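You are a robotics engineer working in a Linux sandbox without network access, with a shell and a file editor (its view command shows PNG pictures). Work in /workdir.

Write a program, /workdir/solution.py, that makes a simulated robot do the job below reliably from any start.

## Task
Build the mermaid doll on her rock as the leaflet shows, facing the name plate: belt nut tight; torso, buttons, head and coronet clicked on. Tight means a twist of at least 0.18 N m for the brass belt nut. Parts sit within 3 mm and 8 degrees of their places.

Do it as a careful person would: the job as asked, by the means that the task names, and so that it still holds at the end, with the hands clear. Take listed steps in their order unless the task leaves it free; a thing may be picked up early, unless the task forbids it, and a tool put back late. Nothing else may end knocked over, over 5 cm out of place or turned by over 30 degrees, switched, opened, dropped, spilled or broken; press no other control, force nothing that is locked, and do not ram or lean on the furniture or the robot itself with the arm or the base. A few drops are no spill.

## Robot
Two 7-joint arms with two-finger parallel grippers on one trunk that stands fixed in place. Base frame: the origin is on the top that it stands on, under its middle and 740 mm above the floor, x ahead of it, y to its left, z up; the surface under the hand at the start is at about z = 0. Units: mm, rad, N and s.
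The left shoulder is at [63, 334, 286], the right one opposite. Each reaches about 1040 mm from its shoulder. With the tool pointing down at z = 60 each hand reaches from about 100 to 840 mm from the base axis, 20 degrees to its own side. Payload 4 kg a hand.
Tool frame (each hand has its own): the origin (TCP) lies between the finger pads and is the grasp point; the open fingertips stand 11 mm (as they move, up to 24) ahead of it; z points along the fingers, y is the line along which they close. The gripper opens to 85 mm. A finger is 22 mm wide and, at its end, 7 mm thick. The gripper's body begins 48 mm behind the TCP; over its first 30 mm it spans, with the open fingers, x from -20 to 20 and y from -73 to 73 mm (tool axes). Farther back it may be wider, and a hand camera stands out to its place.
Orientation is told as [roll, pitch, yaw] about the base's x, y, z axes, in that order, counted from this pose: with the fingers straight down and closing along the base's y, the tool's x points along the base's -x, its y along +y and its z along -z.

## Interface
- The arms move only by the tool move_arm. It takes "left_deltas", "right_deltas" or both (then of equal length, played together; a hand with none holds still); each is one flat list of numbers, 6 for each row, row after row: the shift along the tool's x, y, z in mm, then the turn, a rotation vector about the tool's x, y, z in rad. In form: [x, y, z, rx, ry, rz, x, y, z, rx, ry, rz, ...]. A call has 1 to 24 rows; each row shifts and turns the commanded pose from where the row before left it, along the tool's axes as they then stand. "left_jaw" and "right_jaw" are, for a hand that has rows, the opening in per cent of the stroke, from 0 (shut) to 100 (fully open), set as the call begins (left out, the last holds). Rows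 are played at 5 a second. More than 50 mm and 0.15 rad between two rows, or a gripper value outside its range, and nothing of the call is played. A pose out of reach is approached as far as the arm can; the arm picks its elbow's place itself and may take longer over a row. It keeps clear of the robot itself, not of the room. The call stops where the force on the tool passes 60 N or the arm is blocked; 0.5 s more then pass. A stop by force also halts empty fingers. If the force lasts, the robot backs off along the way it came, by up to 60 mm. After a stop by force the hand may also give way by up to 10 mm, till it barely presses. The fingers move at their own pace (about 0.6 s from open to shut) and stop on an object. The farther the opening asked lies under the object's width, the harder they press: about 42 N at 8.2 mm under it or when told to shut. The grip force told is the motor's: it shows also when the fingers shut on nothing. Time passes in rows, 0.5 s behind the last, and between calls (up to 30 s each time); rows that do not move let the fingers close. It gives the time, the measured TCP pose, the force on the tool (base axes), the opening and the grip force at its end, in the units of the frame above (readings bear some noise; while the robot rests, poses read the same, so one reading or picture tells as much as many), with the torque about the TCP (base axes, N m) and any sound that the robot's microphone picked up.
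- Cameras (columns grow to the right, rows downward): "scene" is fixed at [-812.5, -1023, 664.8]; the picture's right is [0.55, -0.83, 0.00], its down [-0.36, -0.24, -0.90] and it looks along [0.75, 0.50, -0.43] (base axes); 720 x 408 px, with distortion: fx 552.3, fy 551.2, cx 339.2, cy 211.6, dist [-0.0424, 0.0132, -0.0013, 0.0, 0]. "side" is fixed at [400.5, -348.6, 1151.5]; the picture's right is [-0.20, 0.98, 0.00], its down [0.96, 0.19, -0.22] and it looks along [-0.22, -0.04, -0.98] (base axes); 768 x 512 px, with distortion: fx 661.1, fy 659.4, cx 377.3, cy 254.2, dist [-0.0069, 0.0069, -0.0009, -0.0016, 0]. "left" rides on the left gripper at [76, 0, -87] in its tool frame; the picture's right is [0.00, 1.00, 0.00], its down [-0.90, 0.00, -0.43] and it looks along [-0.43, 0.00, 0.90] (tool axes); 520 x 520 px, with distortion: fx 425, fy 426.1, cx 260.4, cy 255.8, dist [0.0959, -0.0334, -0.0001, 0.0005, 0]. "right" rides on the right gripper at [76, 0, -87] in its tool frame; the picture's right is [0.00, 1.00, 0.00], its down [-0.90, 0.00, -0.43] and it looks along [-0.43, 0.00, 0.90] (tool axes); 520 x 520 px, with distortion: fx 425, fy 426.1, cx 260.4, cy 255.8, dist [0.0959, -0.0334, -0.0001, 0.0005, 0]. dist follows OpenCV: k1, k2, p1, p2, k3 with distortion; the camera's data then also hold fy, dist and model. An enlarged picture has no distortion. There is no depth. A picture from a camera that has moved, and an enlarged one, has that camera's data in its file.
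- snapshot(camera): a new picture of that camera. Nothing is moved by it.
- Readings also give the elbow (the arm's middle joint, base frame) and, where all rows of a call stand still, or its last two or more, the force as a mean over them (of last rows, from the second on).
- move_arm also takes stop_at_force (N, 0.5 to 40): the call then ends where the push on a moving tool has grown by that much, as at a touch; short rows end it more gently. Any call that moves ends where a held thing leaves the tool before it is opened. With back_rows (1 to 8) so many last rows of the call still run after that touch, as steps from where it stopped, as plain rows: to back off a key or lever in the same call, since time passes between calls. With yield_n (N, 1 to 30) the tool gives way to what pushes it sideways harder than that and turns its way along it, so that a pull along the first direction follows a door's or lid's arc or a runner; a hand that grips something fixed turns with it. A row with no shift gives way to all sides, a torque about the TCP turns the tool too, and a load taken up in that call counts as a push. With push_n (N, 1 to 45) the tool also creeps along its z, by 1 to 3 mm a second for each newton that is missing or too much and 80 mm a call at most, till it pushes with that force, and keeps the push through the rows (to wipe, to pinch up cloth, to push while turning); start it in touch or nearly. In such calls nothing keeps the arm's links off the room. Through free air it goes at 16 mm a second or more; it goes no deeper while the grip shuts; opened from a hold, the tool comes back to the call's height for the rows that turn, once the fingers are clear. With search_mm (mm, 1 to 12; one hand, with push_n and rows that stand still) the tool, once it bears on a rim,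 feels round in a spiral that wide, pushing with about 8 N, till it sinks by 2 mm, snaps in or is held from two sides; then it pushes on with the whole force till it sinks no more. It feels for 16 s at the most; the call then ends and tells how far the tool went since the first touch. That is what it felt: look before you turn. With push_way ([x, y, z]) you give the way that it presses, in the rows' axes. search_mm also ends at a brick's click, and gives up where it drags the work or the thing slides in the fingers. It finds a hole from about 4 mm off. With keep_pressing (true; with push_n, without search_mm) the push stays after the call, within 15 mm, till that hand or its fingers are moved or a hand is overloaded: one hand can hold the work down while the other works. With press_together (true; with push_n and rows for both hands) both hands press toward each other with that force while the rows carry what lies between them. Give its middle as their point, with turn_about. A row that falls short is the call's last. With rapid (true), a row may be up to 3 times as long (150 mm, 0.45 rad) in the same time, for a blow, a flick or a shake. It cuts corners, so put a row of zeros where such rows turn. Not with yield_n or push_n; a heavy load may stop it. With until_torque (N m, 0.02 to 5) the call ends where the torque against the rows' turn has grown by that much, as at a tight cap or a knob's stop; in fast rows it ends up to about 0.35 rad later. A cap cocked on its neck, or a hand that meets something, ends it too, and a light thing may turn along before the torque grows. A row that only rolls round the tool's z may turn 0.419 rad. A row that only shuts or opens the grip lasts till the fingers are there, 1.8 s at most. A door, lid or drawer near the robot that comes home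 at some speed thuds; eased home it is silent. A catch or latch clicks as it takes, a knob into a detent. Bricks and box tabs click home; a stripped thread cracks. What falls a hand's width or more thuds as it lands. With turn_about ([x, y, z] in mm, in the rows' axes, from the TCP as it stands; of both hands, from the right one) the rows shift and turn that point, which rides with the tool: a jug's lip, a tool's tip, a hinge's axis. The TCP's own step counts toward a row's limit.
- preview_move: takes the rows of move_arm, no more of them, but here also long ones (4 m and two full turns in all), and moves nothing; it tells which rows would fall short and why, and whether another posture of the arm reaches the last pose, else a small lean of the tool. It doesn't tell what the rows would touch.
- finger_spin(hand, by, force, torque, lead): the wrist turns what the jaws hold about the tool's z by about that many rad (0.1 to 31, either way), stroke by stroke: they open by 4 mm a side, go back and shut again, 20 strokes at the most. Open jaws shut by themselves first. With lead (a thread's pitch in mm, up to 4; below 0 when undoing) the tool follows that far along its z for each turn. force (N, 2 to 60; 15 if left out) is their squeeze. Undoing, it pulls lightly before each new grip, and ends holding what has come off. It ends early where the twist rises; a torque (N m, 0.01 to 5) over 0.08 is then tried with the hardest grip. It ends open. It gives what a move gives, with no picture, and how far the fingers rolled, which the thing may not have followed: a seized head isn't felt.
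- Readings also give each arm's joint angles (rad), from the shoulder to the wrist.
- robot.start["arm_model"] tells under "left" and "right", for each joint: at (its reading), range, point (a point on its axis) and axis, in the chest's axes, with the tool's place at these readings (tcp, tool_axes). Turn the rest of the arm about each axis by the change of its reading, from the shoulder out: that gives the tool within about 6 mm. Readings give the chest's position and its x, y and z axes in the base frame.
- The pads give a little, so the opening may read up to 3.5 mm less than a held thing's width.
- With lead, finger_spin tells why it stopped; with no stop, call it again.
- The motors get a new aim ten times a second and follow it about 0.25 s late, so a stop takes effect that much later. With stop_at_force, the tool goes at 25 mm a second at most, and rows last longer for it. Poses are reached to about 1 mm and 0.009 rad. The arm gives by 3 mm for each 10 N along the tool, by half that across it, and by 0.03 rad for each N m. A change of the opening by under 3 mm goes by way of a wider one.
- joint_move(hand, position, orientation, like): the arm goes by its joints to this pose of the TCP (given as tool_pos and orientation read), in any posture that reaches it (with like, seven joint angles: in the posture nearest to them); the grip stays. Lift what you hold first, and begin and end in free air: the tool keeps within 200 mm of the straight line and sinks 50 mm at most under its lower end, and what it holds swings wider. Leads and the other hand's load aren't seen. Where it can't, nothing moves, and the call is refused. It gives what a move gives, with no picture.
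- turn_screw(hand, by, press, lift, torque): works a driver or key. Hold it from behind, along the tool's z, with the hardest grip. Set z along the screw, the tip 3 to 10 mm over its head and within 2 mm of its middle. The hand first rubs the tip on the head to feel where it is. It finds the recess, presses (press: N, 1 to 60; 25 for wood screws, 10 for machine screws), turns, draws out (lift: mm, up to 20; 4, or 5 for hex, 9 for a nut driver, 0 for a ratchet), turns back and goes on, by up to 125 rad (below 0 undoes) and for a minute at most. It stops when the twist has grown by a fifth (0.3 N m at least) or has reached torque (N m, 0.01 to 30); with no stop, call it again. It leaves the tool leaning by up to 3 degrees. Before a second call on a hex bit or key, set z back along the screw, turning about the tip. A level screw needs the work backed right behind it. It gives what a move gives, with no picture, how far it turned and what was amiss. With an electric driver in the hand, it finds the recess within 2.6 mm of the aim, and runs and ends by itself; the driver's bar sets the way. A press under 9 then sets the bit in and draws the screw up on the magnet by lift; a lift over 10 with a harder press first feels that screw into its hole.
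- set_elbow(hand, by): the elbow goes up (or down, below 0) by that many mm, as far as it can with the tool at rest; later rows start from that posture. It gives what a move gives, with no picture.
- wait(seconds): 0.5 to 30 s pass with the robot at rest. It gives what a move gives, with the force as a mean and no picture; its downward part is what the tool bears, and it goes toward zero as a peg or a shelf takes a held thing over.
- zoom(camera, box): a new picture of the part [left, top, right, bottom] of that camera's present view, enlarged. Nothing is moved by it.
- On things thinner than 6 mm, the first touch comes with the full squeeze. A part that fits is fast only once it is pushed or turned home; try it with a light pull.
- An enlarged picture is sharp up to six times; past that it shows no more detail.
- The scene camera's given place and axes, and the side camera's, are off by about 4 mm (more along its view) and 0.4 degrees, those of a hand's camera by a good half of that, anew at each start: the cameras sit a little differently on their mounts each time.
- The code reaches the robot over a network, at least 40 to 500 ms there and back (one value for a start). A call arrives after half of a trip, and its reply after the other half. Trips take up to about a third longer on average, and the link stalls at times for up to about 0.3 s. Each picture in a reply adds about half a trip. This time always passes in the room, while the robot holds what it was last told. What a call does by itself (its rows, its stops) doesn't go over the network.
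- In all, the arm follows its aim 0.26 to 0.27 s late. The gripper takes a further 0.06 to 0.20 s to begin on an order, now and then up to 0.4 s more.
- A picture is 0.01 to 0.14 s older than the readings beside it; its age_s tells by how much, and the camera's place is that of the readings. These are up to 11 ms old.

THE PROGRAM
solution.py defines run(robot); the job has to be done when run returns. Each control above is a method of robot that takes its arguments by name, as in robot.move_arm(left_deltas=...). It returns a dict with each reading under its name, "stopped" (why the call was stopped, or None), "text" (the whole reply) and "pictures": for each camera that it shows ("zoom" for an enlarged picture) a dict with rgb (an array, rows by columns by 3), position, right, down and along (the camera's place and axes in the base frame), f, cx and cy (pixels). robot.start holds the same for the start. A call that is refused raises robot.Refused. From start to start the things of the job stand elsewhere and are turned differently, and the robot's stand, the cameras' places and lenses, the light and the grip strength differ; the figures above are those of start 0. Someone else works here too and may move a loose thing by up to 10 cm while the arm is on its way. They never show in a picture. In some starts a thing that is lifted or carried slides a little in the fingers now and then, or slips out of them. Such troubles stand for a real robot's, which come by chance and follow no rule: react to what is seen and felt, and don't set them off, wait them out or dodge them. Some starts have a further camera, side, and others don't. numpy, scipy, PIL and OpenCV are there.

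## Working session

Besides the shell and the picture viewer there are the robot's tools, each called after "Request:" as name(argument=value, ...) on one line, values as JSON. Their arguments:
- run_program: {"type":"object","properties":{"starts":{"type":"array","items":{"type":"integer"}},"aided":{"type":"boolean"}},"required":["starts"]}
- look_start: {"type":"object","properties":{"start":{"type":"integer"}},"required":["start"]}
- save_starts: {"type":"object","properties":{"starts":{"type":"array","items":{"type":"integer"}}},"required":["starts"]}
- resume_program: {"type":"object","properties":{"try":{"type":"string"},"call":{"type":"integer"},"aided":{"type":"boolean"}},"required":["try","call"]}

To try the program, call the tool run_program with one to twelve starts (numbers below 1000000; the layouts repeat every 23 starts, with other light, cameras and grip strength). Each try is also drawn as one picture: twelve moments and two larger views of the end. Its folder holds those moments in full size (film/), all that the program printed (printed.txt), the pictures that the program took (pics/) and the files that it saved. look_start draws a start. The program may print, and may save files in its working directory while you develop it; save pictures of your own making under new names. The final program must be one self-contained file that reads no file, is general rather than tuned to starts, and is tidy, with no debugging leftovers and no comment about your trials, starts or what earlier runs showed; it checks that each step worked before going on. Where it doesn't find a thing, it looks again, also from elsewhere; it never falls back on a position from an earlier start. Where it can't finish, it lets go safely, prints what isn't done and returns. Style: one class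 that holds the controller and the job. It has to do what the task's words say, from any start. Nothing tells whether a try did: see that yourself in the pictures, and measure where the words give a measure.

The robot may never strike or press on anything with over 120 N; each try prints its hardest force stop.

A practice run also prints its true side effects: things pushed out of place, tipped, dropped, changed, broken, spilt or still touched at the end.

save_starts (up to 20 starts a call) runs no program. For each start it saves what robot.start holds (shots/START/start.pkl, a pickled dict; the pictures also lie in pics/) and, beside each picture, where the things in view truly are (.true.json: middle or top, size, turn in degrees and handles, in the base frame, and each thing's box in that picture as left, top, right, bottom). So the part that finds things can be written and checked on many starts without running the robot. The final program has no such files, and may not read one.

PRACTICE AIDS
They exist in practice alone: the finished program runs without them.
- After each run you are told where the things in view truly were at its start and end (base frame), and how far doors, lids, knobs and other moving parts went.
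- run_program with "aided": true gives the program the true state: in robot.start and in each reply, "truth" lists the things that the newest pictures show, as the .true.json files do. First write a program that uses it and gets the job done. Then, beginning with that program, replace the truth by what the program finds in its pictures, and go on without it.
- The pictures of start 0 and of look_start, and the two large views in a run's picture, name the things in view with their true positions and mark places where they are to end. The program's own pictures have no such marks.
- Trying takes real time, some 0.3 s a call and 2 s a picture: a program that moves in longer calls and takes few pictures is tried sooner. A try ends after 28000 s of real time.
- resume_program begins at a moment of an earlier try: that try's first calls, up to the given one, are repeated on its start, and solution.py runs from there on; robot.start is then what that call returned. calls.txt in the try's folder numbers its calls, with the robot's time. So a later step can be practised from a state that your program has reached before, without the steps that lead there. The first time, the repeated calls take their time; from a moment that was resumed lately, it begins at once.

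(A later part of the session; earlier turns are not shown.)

Request:
run_program(starts=[16,230,232,233,238,239,241,243,244,249,250,251], aided=true)

```text
start 16: the program ran to its end; ended at 1983 s after 799 calls; force stops 0; side effects: none; picture: runs/027_start16/film.png
truly, at the start (base frame, mm): display rock middle [279.0, 101.0, 88.0], turned -99.0 degrees; pink tail fin middle [222.0, 273.0, 6.0], turned -90.0 degrees; purple tail section middle [337.0, 431.0, 12.0], turned -99.0 degrees; blue tail section middle [452.0, 266.0, 12.0], turned -99.0 degrees; teal tail section middle [399.0, 339.0, 12.0], turned -121.0 degrees; green tail section middle [385.0, 250.0, 12.0], turned -104.0 degrees; yellow hip frill middle [508.0, 341.0, 5.0], turned -91.0 degrees; right doll arm middle [301.0, -135.0, 53.0], turned -120.0 degrees; left doll arm middle [264.0, -197.0, 53.0], turned -120.0 degrees; pearl necklace middle [139.0, -100.0, 12.0], turned -120.0 degrees; red yarn wig middle [188.0, -189.0, 47.0], turned -120.0 degrees; red coral middle [320.0, 357.0, 31.0], turned -99.0 degrees; felt seaweed middle [270.0, 422.0, 35.0], turned -127.0 degrees; orange starfish middle [177.0, 382.0, 7.0], turned -115.0 degrees; white sea urchin middle [563.0, 391.0, 10.0], turned -126.0 degrees; brass belt nut middle [416.0, 424.0, 6.0], turned -99.0 degrees
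truly, at the end (base frame, mm): display rock middle [279.0, 101.0, 88.0], turned -99.0 degrees; pink tail fin middle [252.0, 106.0, 34.0], turned -99.0 degrees; purple tail section middle [279.0, 101.0, 52.0], turned -86.0 degrees; blue tail section middle [279.0, 101.0, 76.0], turned -97.0 degrees; teal tail section middle [279.0, 101.0, 100.0], turned -106.0 degrees; green tail section middle [279.0, 101.0, 124.0], turned -98.0 degrees; yellow hip frill middle [279.0, 101.0, 141.0], turned -85.0 degrees; right doll arm middle [267.0, 139.0, 181.0], turned -100.0 degrees; left doll arm middle [255.0, 70.0, 181.0], turned -99.0 degrees; pearl necklace middle [280.0, 101.0, 219.0], turned -129.0 degrees; red yarn wig middle [282.0, 101.0, 243.0], turned -99.0 degrees; red coral middle [311.0, 168.0, 59.0], turned -99.0 degrees; felt seaweed middle [289.0, 26.0, 63.0], turned -99.0 degrees; orange starfish middle [260.0, 173.0, 35.0], turned -99.0 degrees; white sea urchin middle [238.0, 37.0, 38.0], turned -165.0 degrees; brass belt nut middle [279.0, 101.0, 152.0], turned -106.0 degrees
The mermaid is built.

start 230: the program ran to its end; ended at 1654 s after 919 calls; force stops 0; side effects: none; picture: runs/027_start230/film.png
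truly, at the start (base frame, mm): display rock middle [208.0, -464.0, 88.0], turned -99.0 degrees; pink tail fin middle [206.0, -297.0, 6.0], turned -99.0 degrees; purple tail section middle [238.0, -188.0, 12.0], turned -75.0 degrees; blue tail section middle [381.0, -300.0, 12.0], turned -99.0 degrees; teal tail section middle [340.0, -219.0, 12.0], turned -98.0 degrees; green tail section middle [300.0, -302.0, 12.0], turned -99.0 degrees; yellow hip frill middle [427.0, -226.0, 5.0], turned -125.0 degrees; right doll arm middle [253.0, -692.0, 53.0], turned -107.0 degrees; left doll arm middle [232.0, -761.0, 53.0], turned -106.0 degrees; pearl necklace middle [87.0, -696.0, 12.0], turned -107.0 degrees; red yarn wig middle [156.0, -772.0, 47.0], turned -107.0 degrees; red coral middle [114.0, -249.0, 31.0], turned -80.0 degrees; felt seaweed middle [140.0, -105.0, 35.0], turned -85.0 degrees; orange starfish middle [152.0, -180.0, 7.0], turned -114.0 degrees; white sea urchin middle [435.0, -131.0, 10.0], turned -110.0 degrees; brass belt nut middle [354.0, -135.0, 6.0], turned -104.0 degrees
truly, at the end (base frame, mm): display rock middle [208.0, -465.0, 88.0], turned -99.0 degrees; pink tail fin middle [180.0, -460.0, 34.0], turned -98.0 degrees; purple tail section middle [207.0, -464.0, 52.0], turned -121.0 degrees; blue tail section middle [207.0, -465.0, 76.0], turned -84.0 degrees; teal tail section middle [207.0, -464.0, 100.0], turned -137.0 degrees; green tail section middle [207.0, -464.0, 124.0], turned -124.0 degrees; yellow hip frill middle [208.0, -465.0, 141.0], turned 56.0 degrees; right doll arm middle [253.0, -692.0, 53.0], turned -107.0 degrees; left doll arm middle [232.0, -761.0, 53.0], turned -106.0 degrees; pearl necklace middle [87.0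, -696.0, 12.0], turned -107.0 degrees; red yarn wig middle [156.0, -772.0, 47.0], turned -107.0 degrees; red coral middle [240.0, -398.0, 59.0], turned -98.0 degrees; felt seaweed middle [218.0, -541.0, 63.0], turned -96.0 degrees; orange starfish middle [188.0, -391.0, 35.0], turned -174.0 degrees; white sea urchin middle [167.0, -529.0, 38.0], turned -81.0 degrees; brass belt nut middle [354.0, -135.0, 6.0], turned -104.0 degrees
Not done: frill, nut, torso, right arm, left arm, right button, left button, necklace, head, wig, coronet.

start 232: the program ran to its end; ended at 569 s after 153 calls; force stops 0; side effects: none; picture: runs/027_start232/film.png
truly, at the start (base frame, mm): display rock middle [208.0, -464.0, 88.0], turned -99.0 degrees; pink tail fin middle [203.0, -315.0, 6.0], turned -109.0 degrees; purple tail section middle [247.0, -166.0, 12.0], turned -101.0 degrees; blue tail section middle [381.0, -300.0, 12.0], turned -99.0 degrees; teal tail section middle [323.0, -219.0, 12.0], turned -99.0 degrees; green tail section middle [300.0, -302.0, 12.0], turned -99.0 degrees; yellow hip frill middle [393.0, -206.0, 5.0], turned -103.0 degrees; right doll arm middle [272.0, -705.0, 53.0], turned -107.0 degrees; left doll arm middle [251.0, -774.0, 53.0], turned -107.0 degrees; pearl necklace middle [107.0, -708.0, 12.0], turned -107.0 degrees; red yarn wig middle [175.0, -784.0, 47.0], turned -107.0 degrees; red coral middle [59.0, -209.0, 31.0], turned -134.0 degrees; felt seaweed middle [152.0, -97.0, 35.0], turned -80.0 degrees; orange starfish middle [161.0, -192.0, 7.0], turned -134.0 degrees; white sea urchin middle [430.0, -122.0, 10.0], turned -131.0 degrees; brass belt nut middle [347.0, -143.0, 6.0], turned -98.0 degrees
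truly, at the end (base frame, mm): display rock middle [208.0, -464.0, 88.0], turned -99.0 degrees; pink tail fin middle [203.0, -315.0, 6.0], turned -109.0 degrees; purple tail section middle [247.0, -166.0, 12.0], turned -101.0 degrees; blue tail section middle [381.0, -300.0, 12.0], turned -99.0 degrees; teal tail section middle [323.0, -219.0, 12.0], turned -99.0 degrees; green tail section middle [300.0, -302.0, 12.0], turned -99.0 degrees; yellow hip frill middle [393.0, -206.0, 5.0], turned -103.0 degrees; right doll arm middle [272.0, -705.0, 53.0], turned -107.0 degrees; left doll arm middle [251.0, -774.0, 53.0], turned -107.0 degrees; pearl necklace middle [107.0, -708.0, 12.0], turned -107.0 degrees; red yarn wig middle [175.0, -784.0, 47.0], turned -107.0 degrees; red coral middle [59.0, -209.0, 31.0], turned -134.0 degrees; felt seaweed middle [160.0, -145.0, 35.0], turned -81.0 degrees; orange starfish middle [129.0, -17.0, 7.0], turned 60.0 degrees; white sea urchin middle [168.0, -529.0, 38.0], turned -95.0 degrees; brass belt nut middle [347.0, -143.0, 6.0], turned -98.0 degrees
Not done: starfish, seaweed, coral, fin, purple tail section, blue tail section, teal tail section, green tail section, frill, nut, torso, right arm, left arm, right button, left button, necklace, head, wig, coronet.

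start 233: the program ran to its end; ended at 1776 s after 661 calls; force stops 0; side effects: none; picture: runs/027_start233/film.png
truly, at the start (base frame, mm): display rock middle [279.0, 101.0, 88.0], turned -99.0 degrees; pink tail fin middle [150.0, 257.0, 6.0], turned -112.0 degrees; purple tail section middle [184.0, 441.0, 12.0], turned -90.0 degrees; blue tail section middle [447.0, 247.0, 12.0], turned -92.0 degrees; teal tail section middle [394.0, 346.0, 12.0], turned -99.0 degrees; green tail section middle [371.0, 264.0, 12.0], turned -99.0 degrees; yellow hip frill middle [538.0, 348.0, 5.0], turned -84.0 degrees; right doll arm middle [259.0, -127.0, 53.0], turned -125.0 degrees; left doll arm middle [217.0, -186.0, 53.0], turned -125.0 degrees; pearl necklace middle [101.0, -78.0, 12.0], turned -125.0 degrees; red yarn wig middle [142.0, -172.0, 47.0], turned -125.0 degrees; red coral middle [320.0, 357.0, 31.0], turned -99.0 degrees; felt seaweed middle [290.0, 430.0, 35.0], turned -106.0 degrees; orange starfish middle [214.0, 361.0, 7.0], turned -70.0 degrees; white sea urchin middle [491.0, 442.0, 10.0], turned -131.0 degrees; brass belt nut middle [416.0, 424.0, 6.0], turned -99.0 degrees
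truly, at the end (base frame, mm): display rock middle [279.0, 101.0, 88.0], turned -99.0 degrees; pink tail fin middle [252.0, 105.0, 34.0], turned -99.0 degrees; purple tail section middle [279.0, 102.0, 52.0], turned -87.0 degrees; blue tail section middle [279.0, 101.0, 76.0], turned -87.0 degrees; teal tail section middle [280.0, 102.0, 100.0], turned -92.0 degrees; green tail section middle [279.0, 102.0, 124.0], turned -94.0 degrees; yellow hip frill middle [279.0, 101.0, 141.0], turned -79.0 degrees; right doll arm middle [266.0, 139.0, 181.0], turned -99.0 degrees; left doll arm middle [256.0, 69.0, 181.0], turned -98.0 degrees; pearl necklace middle [191.0, -59.0, 12.0], turned -103.0 degrees; red yarn wig middle [142.0, -171.0, 47.0], turned -125.0 degrees; red coral middle [312.0, 167.0, 59.0], turned -98.0 degrees; felt seaweed middle [289.0, 25.0, 63.0], turned -99.0 degrees; orange starfish middle [262.0, 175.0, 35.0], turned -26.0 degrees; white sea urchin middle [239.0, 36.0, 38.0], turned -95.0 degrees; brass belt nut middle [279.0, 101.0, 152.0], turned -105.0 degrees
Not done: necklace, head, wig, coronet.

start 238: the program ran to its end; ended at 1491 s after 638 calls; force stops 0; side effects: none; picture: runs/027_start238/film.png
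truly, at the start (base frame, mm): display rock middle [208.0, -464.0, 88.0], turned -99.0 degrees; pink tail fin middle [230.0, -268.0, 6.0], turned -135.0 degrees; purple tail section middle [266.0, -156.0, 12.0], turned -114.0 degrees; blue tail section middle [381.0, -300.0, 12.0], turned -99.0 degrees; teal tail section middle [352.0, -184.0, 12.0], turned -87.0 degrees; green tail section middle [301.0, -301.0, 12.0], turned -111.0 degrees; yellow hip frill middle [429.0, -228.0, 5.0], turned -90.0 degrees; right doll arm middle [272.0, -719.0, 53.0], turned -119.0 degrees; left doll arm middle [236.0, -782.0, 53.0], turned -119.0 degrees; pearl necklace middle [110.0, -686.0, 12.0], turned -119.0 degrees; red yarn wig middle [160.0, -775.0, 47.0], turned -119.0 degrees; red coral middle [103.0, -242.0, 31.0], turned -73.0 degrees; felt seaweed middle [26.0, -125.0, 35.0], turned -69.0 degrees; orange starfish middle [185.0, -199.0, 7.0], turned -99.0 degrees; white sea urchin middle [483.0, -157.0, 10.0], turned -101.0 degrees; brass belt nut middle [376.0, -110.0, 6.0], turned -114.0 degrees
truly, at the end (base frame, mm): display rock middle [209.0, -464.0, 88.0], turned -99.0 degrees; pink tail fin middle [181.0, -460.0, 34.0], turned -98.0 degrees; purple tail section middle [208.0, -464.0, 52.0], turned -139.0 degrees; blue tail section middle [209.0, -465.0, 76.0], turned -87.0 degrees; teal tail section middle [208.0, -465.0, 100.0], turned -82.0 degrees; green tail section middle [208.0, -464.0, 124.0], turned -121.0 degrees; yellow hip frill middle [208.0, -464.0, 141.0], turned -84.0 degrees; right doll arm middle [196.0, -427.0, 181.0], turned -99.0 degrees; left doll arm middle [186.0, -497.0, 181.0], turned -98.0 degrees; pearl necklace middle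 [209.0, -465.0, 219.0], turned -129.0 degrees; red yarn wig middle [211.0, -465.0, 243.0], turned -98.0 degrees; red coral middle [242.0, -398.0, 59.0], turned -98.0 degrees; felt seaweed middle [219.0, -540.0, 63.0], turned -96.0 degrees; orange starfish middle [188.0, -391.0, 35.0], turned -171.0 degrees; white sea urchin middle [168.0, -528.0, 38.0], turned -50.0 degrees; brass belt nut middle [209.0, -464.0, 152.0], turned -118.0 degrees
The mermaid is built.

start 239: the program ran to its end; ended at 357 s after 182 calls; force stops 0; side effects: md urchin is still touched; picture: runs/027_start239/film.png
truly, at the start (base frame, mm): display rock middle [279.0, 101.0, 88.0], turned -99.0 degrees; pink tail fin middle [214.0, 275.0, 6.0], turned -82.0 degrees; purple tail section middle [171.0, 456.0, 12.0], turned -106.0 degrees; blue tail section middle [452.0, 266.0, 12.0], turned -99.0 degrees; teal tail section middle [394.0, 346.0, 12.0], turned -99.0 degrees; green tail section middle [371.0, 264.0, 12.0], turned -99.0 degrees; yellow hip frill middle [496.0, 336.0, 5.0], turned -101.0 degrees; right doll arm middle [364.0, -137.0, 53.0], turned -102.0 degrees; left doll arm middle [348.0, -208.0, 53.0], turned -102.0 degrees; pearl necklace middle [199.0, -153.0, 12.0], turned -102.0 degrees; red yarn wig middle [273.0, -224.0, 47.0], turned -102.0 degrees; red coral middle [320.0, 357.0, 31.0], turned -99.0 degrees; felt seaweed middle [327.0, 421.0, 35.0], turned -120.0 degrees; orange starfish middle [151.0, 361.0, 7.0], turned -113.0 degrees; white sea urchin middle [569.0, 393.0, 10.0], turned -104.0 degrees; brass belt nut middle [416.0, 424.0, 6.0], turned -99.0 degrees
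truly, at the end (base frame, mm): display rock middle [279.0, 101.0, 88.0], turned -99.0 degrees; pink tail fin middle [214.0, 275.0, 6.0], turned -82.0 degrees; purple tail section middle [171.0, 456.0, 12.0], turned -106.0 degrees; blue tail section middle [452.0, 266.0, 12.0], turned -99.0 degrees; teal tail section middle [394.0, 346.0, 12.0], turned -99.0 degrees; green tail section middle [371.0, 264.0, 12.0], turned -99.0 degrees; yellow hip frill middle [496.0, 336.0, 5.0], turned -101.0 degrees; right doll arm middle [364.0, -137.0, 53.0], turned -102.0 degrees; left doll arm middle [348.0, -208.0, 53.0], turned -102.0 degrees; pearl necklace middle [199.0, -153.0, 12.0], turned -102.0 degrees; red yarn wig middle [273.0, -224.0, 47.0], turned -102.0 degrees; red coral middle [320.0, 357.0, 31.0], turned -99.0 degrees; felt seaweed middle [327.0, 421.0, 35.0], turned -120.0 degrees; orange starfish middle [151.0, 361.0, 7.0], turned -113.0 degrees; white sea urchin middle [2.0, -179.0, 121.0], turned -99.0 degrees; brass belt nut middle [416.0, 424.0, 6.0], turned -99.0 degrees
quit at urchin

start 241: the program ran to its end; ended at 1376 s after 609 calls; force stops 0; side effects: none; picture: runs/027_start241/film.png
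truly, at the start (base frame, mm): display rock middle [279.0, 101.0, 88.0], turned -99.0 degrees; pink tail fin middle [219.0, 232.0, 6.0], turned -89.0 degrees; purple tail section middle [335.0, 433.0, 12.0], turned -131.0 degrees; blue tail section middle [452.0, 266.0, 12.0], turned -99.0 degrees; teal tail section middle [394.0, 346.0, 12.0], turned -99.0 degrees; green tail section middle [371.0, 264.0, 12.0], turned -99.0 degrees; yellow hip frill middle [446.0, 348.0, 5.0], turned -130.0 degrees; right doll arm middle [277.0, -124.0, 53.0], turned -115.0 degrees; left doll arm middle [247.0, -190.0, 53.0], turned -114.0 degrees; pearl necklace middle [113.0, -105.0, 12.0], turned -115.0 degrees; red yarn wig middle [170.0, -190.0, 47.0], turned -115.0 degrees; red coral middle [199.0, 341.0, 31.0], turned -115.0 degrees; felt seaweed middle [191.0, 406.0, 35.0], turned -136.0 degrees; orange starfish middle [283.0, 373.0, 7.0], turned -81.0 degrees; white sea urchin middle [528.0, 401.0, 10.0], turned -64.0 degrees; brass belt nut middle [416.0, 424.0, 6.0], turned -99.0 degrees
truly, at the end (base frame, mm): display rock middle [279.0, 101.0, 88.0], turned -99.0 degrees; pink tail fin middle [252.0, 106.0, 34.0], turned -100.0 degrees; purple tail section middle [280.0, 101.0, 52.0], turned -146.0 degrees; blue tail section middle [280.0, 101.0, 76.0], turned -88.0 degrees; teal tail section middle [279.0, 101.0, 100.0], turned -93.0 degrees; green tail section middle [279.0, 101.0, 124.0], turned -94.0 degrees; yellow hip frill middle [280.0, 101.0, 141.0], turned -124.0 degrees; right doll arm middle [267.0, 139.0, 181.0], turned -100.0 degrees; left doll arm middle [256.0, 69.0, 181.0], turned -99.0 degrees; pearl necklace middle [280.0, 101.0, 219.0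], turned -129.0 degrees; red yarn wig middle [282.0, 101.0, 243.0], turned -98.0 degrees; red coral middle [311.0, 168.0, 59.0], turned -99.0 degrees; felt seaweed middle [290.0, 25.0, 63.0], turned -97.0 degrees; orange starfish middle [259.0, 175.0, 35.0], turned -171.0 degrees; white sea urchin middle [239.0, 37.0, 38.0], turned -102.0 degrees; brass belt nut middle [279.0, 101.0, 152.0], turned -102.0 degrees
The mermaid is built.

start 243: the program did not end by itself; ended at 11365 s after 990 calls; force stops 0; side effects: none; picture: runs/027_start243/film.png
truly, at the start (base frame, mm): display rock middle [279.0, 101.0, 88.0], turned -99.0 degrees; pink tail fin middle [207.0, 273.0, 6.0], turned -111.0 degrees; purple tail section middle [226.0, 476.0, 12.0], turned -97.0 degrees; blue tail section middle [452.0, 266.0, 12.0], turned -99.0 degrees; teal tail section middle [394.0, 346.0, 12.0], turned -99.0 degrees; green tail section middle [371.0, 264.0, 12.0], turned -99.0 degrees; yellow hip frill middle [494.0, 332.0, 5.0], turned -87.0 degrees; right doll arm middle [347.0, -118.0, 53.0], turned -103.0 degrees; left doll arm middle [331.0, -189.0, 53.0], turned -103.0 degrees; pearl necklace middle [182.0, -133.0, 12.0], turned -103.0 degrees; red yarn wig middle [255.0, -204.0, 47.0], turned -103.0 degrees; red coral middle [171.0, 366.0, 31.0], turned -123.0 degrees; felt seaweed middle [324.0, 395.0, 35.0], turned -114.0 degrees; orange starfish middle [266.0, 350.0, 7.0], turned -122.0 degrees; white sea urchin middle [568.0, 399.0, 10.0], turned -121.0 degrees; brass belt nut middle [416.0, 423.0, 6.0], turned -105.0 degrees
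truly, at the end (base frame, mm): display rock middle [281.0, 104.0, 88.0], turned -99.0 degrees; pink tail fin middle [257.0, 118.0, 34.0], turned -120.0 degrees; purple tail section middle [281.0, 103.0, 52.0], turned -120.0 degrees; blue tail section middle [281.0, 103.0, 76.0], turned -165.0 degrees; teal tail section middle [281.0, 103.0, 100.0], turned 170.0 degrees; green tail section middle [281.0, 103.0, 124.0], turned 170.0 degrees; yellow hip frill middle [281.0, 103.0, 140.0], turned 170.0 degrees; right doll arm middle [347.0, -118.0, 53.0], turned -103.0 degrees; left doll arm middle [331.0, -189.0, 53.0], turned -103.0 degrees; pearl necklace middle [182.0, -133.0, 12.0], turned -103.0 degrees; red yarn wig middle [255.0, -204.0, 47.0], turned -103.0 degrees; red coral middle [313.0, 170.0, 59.0], turned -98.0 degrees; felt seaweed middle [291.0, 29.0, 63.0], turned -100.0 degrees; orange starfish middle [261.0, 178.0, 35.0], turned -159.0 degrees; white sea urchin middle [241.0, 39.0, 38.0], turned -164.0 degrees; brass belt nut middle [281.0, 104.0, 151.0], turned 43.0 degrees

start 244: the program ran to its end; ended at 1573 s after 623 calls; force stops 0; side effects: none; picture: runs/027_start244/film.png
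truly, at the start (base frame, mm): display rock middle [279.0, 101.0, 88.0], turned -99.0 degrees; pink tail fin middle [145.0, 233.0, 6.0], turned -95.0 degrees; purple tail section middle [201.0, 421.0, 12.0], turned -82.0 degrees; blue tail section middle [452.0, 266.0, 12.0], turned -99.0 degrees; teal tail section middle [394.0, 346.0, 12.0], turned -99.0 degrees; green tail section middle [371.0, 264.0, 12.0], turned -99.0 degrees; yellow hip frill middle [451.0, 363.0, 5.0], turned -136.0 degrees; right doll arm middle [326.0, -114.0, 53.0], turned -108.0 degrees; left doll arm middle [303.0, -182.0, 53.0], turned -108.0 degrees; pearl necklace middle [161.0, -113.0, 12.0], turned -108.0 degrees; red yarn wig middle [227.0, -190.0, 47.0], turned -108.0 degrees; red coral middle [184.0, 342.0, 31.0], turned -95.0 degrees; felt seaweed middle [315.0, 443.0, 35.0], turned -81.0 degrees; orange starfish middle [276.0, 371.0, 7.0], turned -117.0 degrees; white sea urchin middle [562.0, 422.0, 10.0], turned -97.0 degrees; brass belt nut middle [416.0, 424.0, 6.0], turned -99.0 degrees
truly, at the end (base frame, mm): display rock middle [279.0, 101.0, 88.0], turned -99.0 degrees; pink tail fin middle [252.0, 105.0, 34.0], turned -99.0 degrees; purple tail section middle [279.0, 101.0, 52.0], turned -77.0 degrees; blue tail section middle [279.0, 102.0, 76.0], turned -100.0 degrees; teal tail section middle [279.0, 101.0, 100.0], turned -94.0 degrees; green tail section middle [280.0, 101.0, 124.0], turned -94.0 degrees; yellow hip frill middle [280.0, 101.0, 141.0], turned -131.0 degrees; right doll arm middle [267.0, 139.0, 181.0], turned -99.0 degrees; left doll arm middle [256.0, 69.0, 181.0], turned -99.0 degrees; pearl necklace middle [279.0, 101.0, 219.0], turned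 -160.0 degrees; red yarn wig middle [281.0, 101.0, 243.0], turned -99.0 degrees; red coral middle [312.0, 168.0, 59.0], turned -100.0 degrees; felt seaweed middle [290.0, 26.0, 63.0], turned -100.0 degrees; orange starfish middle [259.0, 174.0, 35.0], turned -172.0 degrees; white sea urchin middle [239.0, 36.0, 38.0], turned -152.0 degrees; brass belt nut middle [279.0, 101.0, 152.0], turned -106.0 degrees
The mermaid is built.

start 249: the program ran to its end; ended at 1331 s after 612 calls; force stops 0; side effects: none; picture: runs/027_start249/film.png
truly, at the start (base frame, mm): display rock middle [279.0, 101.0, 88.0], turned -99.0 degrees; pink tail fin middle [238.0, 263.0, 6.0], turned -91.0 degrees; purple tail section middle [348.0, 412.0, 12.0], turned -87.0 degrees; blue tail section middle [452.0, 266.0, 12.0], turned -99.0 degrees; teal tail section middle [371.0, 327.0, 12.0], turned -117.0 degrees; green tail section middle [403.0, 234.0, 12.0], turned -115.0 degrees; yellow hip frill middle [487.0, 347.0, 5.0], turned -108.0 degrees; right doll arm middle [367.0, -145.0, 53.0], turned -104.0 degrees; left doll arm middle [349.0, -215.0, 53.0], turned -104.0 degrees; pearl necklace middle [202.0, -157.0, 12.0], turned -104.0 degrees; red yarn wig middle [273.0, -229.0, 47.0], turned -104.0 degrees; red coral middle [168.0, 358.0, 31.0], turned -63.0 degrees; felt seaweed middle [189.0, 426.0, 35.0], turned -91.0 degrees; orange starfish middle [288.0, 367.0, 7.0], turned -86.0 degrees; white sea urchin middle [552.0, 396.0, 10.0], turned -128.0 degrees; brass belt nut middle [430.0, 436.0, 6.0], turned -109.0 degrees
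truly, at the end (base frame, mm): display rock middle [279.0, 101.0, 88.0], turned -99.0 degrees; pink tail fin middle [252.0, 105.0, 34.0], turned -99.0 degrees; purple tail section middle [279.0, 101.0, 52.0], turned -81.0 degrees; blue tail section middle [279.0, 102.0, 76.0], turned -89.0 degrees; teal tail section middle [279.0, 102.0, 100.0], turned -110.0 degrees; green tail section middle [279.0, 101.0, 124.0], turned -110.0 degrees; yellow hip frill middle [279.0, 101.0, 141.0], turned -102.0 degrees; right doll arm middle [267.0, 139.0, 181.0], turned -100.0 degrees; left doll arm middle [256.0, 70.0, 181.0], turned -99.0 degrees; pearl necklace middle [279.0, 100.0, 219.0], turned -130.0 degrees; red yarn wig middle [282.0, 101.0, 243.0], turned -98.0 degrees; red coral middle [312.0, 168.0, 59.0], turned -98.0 degrees; felt seaweed middle [289.0, 26.0, 63.0], turned -100.0 degrees; orange starfish middle [259.0, 175.0, 35.0], turned -171.0 degrees; white sea urchin middle [238.0, 37.0, 38.0], turned -167.0 degrees; brass belt nut middle [279.0, 101.0, 152.0], turned -115.0 degrees
The mermaid is built.

start 250: the program ran to its end; ended at 1427 s after 632 calls; force stops 0; side effects: none; picture: runs/027_start250/film.png
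truly, at the start (base frame, mm): display rock middle [208.0, -464.0, 88.0], turned -99.0 degrees; pink tail fin middle [229.0, -317.0, 6.0], turned -108.0 degrees; purple tail section middle [241.0, -155.0, 12.0], turned -111.0 degrees; blue tail section middle [381.0, -300.0, 12.0], turned -99.0 degrees; teal tail section middle [323.0, -219.0, 12.0], turned -99.0 degrees; green tail section middle [300.0, -302.0, 12.0], turned -99.0 degrees; yellow hip frill middle [420.0, -236.0, 5.0], turned -109.0 degrees; right doll arm middle [235.0, -698.0, 53.0], turned -99.0 degrees; left doll arm middle [223.0, -769.0, 53.0], turned -99.0 degrees; pearl necklace middle [71.0, -724.0, 12.0], turned -99.0 degrees; red yarn wig middle [149.0, -790.0, 47.0], turned -99.0 degrees; red coral middle [108.0, -183.0, 31.0], turned -69.0 degrees; felt seaweed middle [138.0, -137.0, 35.0], turned -112.0 degrees; orange starfish middle [193.0, -211.0, 7.0], turned -79.0 degrees; white sea urchin middle [471.0, -175.0, 10.0], turned -74.0 degrees; brass belt nut middle [345.0, -142.0, 6.0], turned -99.0 degrees
truly, at the end (base frame, mm): display rock middle [209.0, -464.0, 88.0], turned -99.0 degrees; pink tail fin middle [180.0, -460.0, 34.0], turned -99.0 degrees; purple tail section middle [209.0, -464.0, 52.0], turned -171.0 degrees; blue tail section middle [209.0, -465.0, 76.0], turned -89.0 degrees; teal tail section middle [209.0, -464.0, 100.0], turned -149.0 degrees; green tail section middle [208.0, -464.0, 124.0], turned -123.0 degrees; yellow hip frill middle [209.0, -465.0, 141.0], turned -103.0 degrees; right doll arm middle [196.0, -427.0, 181.0], turned -99.0 degrees; left doll arm middle [185.0, -497.0, 181.0], turned -98.0 degrees; pearl necklace middle [209.0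, -465.0, 219.0], turned -129.0 degrees; red yarn wig middle [211.0, -464.0, 243.0], turned -95.0 degrees; red coral middle [241.0, -398.0, 59.0], turned -98.0 degrees; felt seaweed middle [219.0, -540.0, 63.0], turned -96.0 degrees; orange starfish middle [188.0, -391.0, 35.0], turned -171.0 degrees; white sea urchin middle [168.0, -529.0, 38.0], turned -38.0 degrees; brass belt nut middle [209.0, -464.0, 152.0], turned -104.0 degrees
The mermaid is built.

start 251: the program ran to its end; ended at 1413 s after 592 calls; force stops 0; side effects: none; picture: runs/027_start251/film.png
truly, at the start (base frame, mm): display rock middle [279.0, 101.0, 88.0], turned -99.0 degrees; pink tail fin middle [204.0, 229.0, 6.0], turned -71.0 degrees; purple tail section middle [337.0, 431.0, 12.0], turned -99.0 degrees; blue tail section middle [452.0, 266.0, 12.0], turned -99.0 degrees; teal tail section middle [394.0, 346.0, 12.0], turned -99.0 degrees; green tail section middle [371.0, 264.0, 12.0], turned -99.0 degrees; yellow hip frill middle [475.0, 346.0, 5.0], turned -72.0 degrees; right doll arm middle [337.0, -128.0, 53.0], turned -114.0 degrees; left doll arm middle [308.0, -194.0, 53.0], turned -113.0 degrees; pearl necklace middle [173.0, -112.0, 12.0], turned -113.0 degrees; red yarn wig middle [232.0, -195.0, 47.0], turned -113.0 degrees; red coral middle [320.0, 357.0, 31.0], turned -99.0 degrees; felt seaweed middle [225.0, 444.0, 35.0], turned -65.0 degrees; orange starfish middle [199.0, 362.0, 7.0], turned -112.0 degrees; white sea urchin middle [484.0, 454.0, 10.0], turned -94.0 degrees; brass belt nut middle [416.0, 424.0, 6.0], turned -99.0 degrees
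truly, at the end (base frame, mm): display rock middle [279.0, 101.0, 88.0], turned -99.0 degrees; pink tail fin middle [251.0, 106.0, 34.0], turned -98.0 degrees; purple tail section middle [279.0, 101.0, 52.0], turned -89.0 degrees; blue tail section middle [279.0, 102.0, 76.0], turned -89.0 degrees; teal tail section middle [280.0, 101.0, 100.0], turned -93.0 degrees; green tail section middle [279.0, 101.0, 124.0], turned -93.0 degrees; yellow hip frill middle [280.0, 101.0, 141.0], turned -66.0 degrees; right doll arm middle [267.0, 139.0, 181.0], turned -100.0 degrees; left doll arm middle [256.0, 69.0, 181.0], turned -99.0 degrees; pearl necklace middle [279.0, 101.0, 219.0], turned -128.0 degrees; red yarn wig middle [282.0, 101.0, 243.0], turned -99.0 degrees; red coral middle [311.0, 168.0, 59.0], turned -98.0 degrees; felt seaweed middle [290.0, 26.0, 63.0], turned -99.0 degrees; orange starfish middle [260.0, 173.0, 35.0], turned -99.0 degrees; white sea urchin middle [239.0, 36.0, 38.0], turned -148.0 degrees; brass belt nut middle [279.0, 101.0, 152.0], turned -104.0 degrees
The mermaid is built.
```

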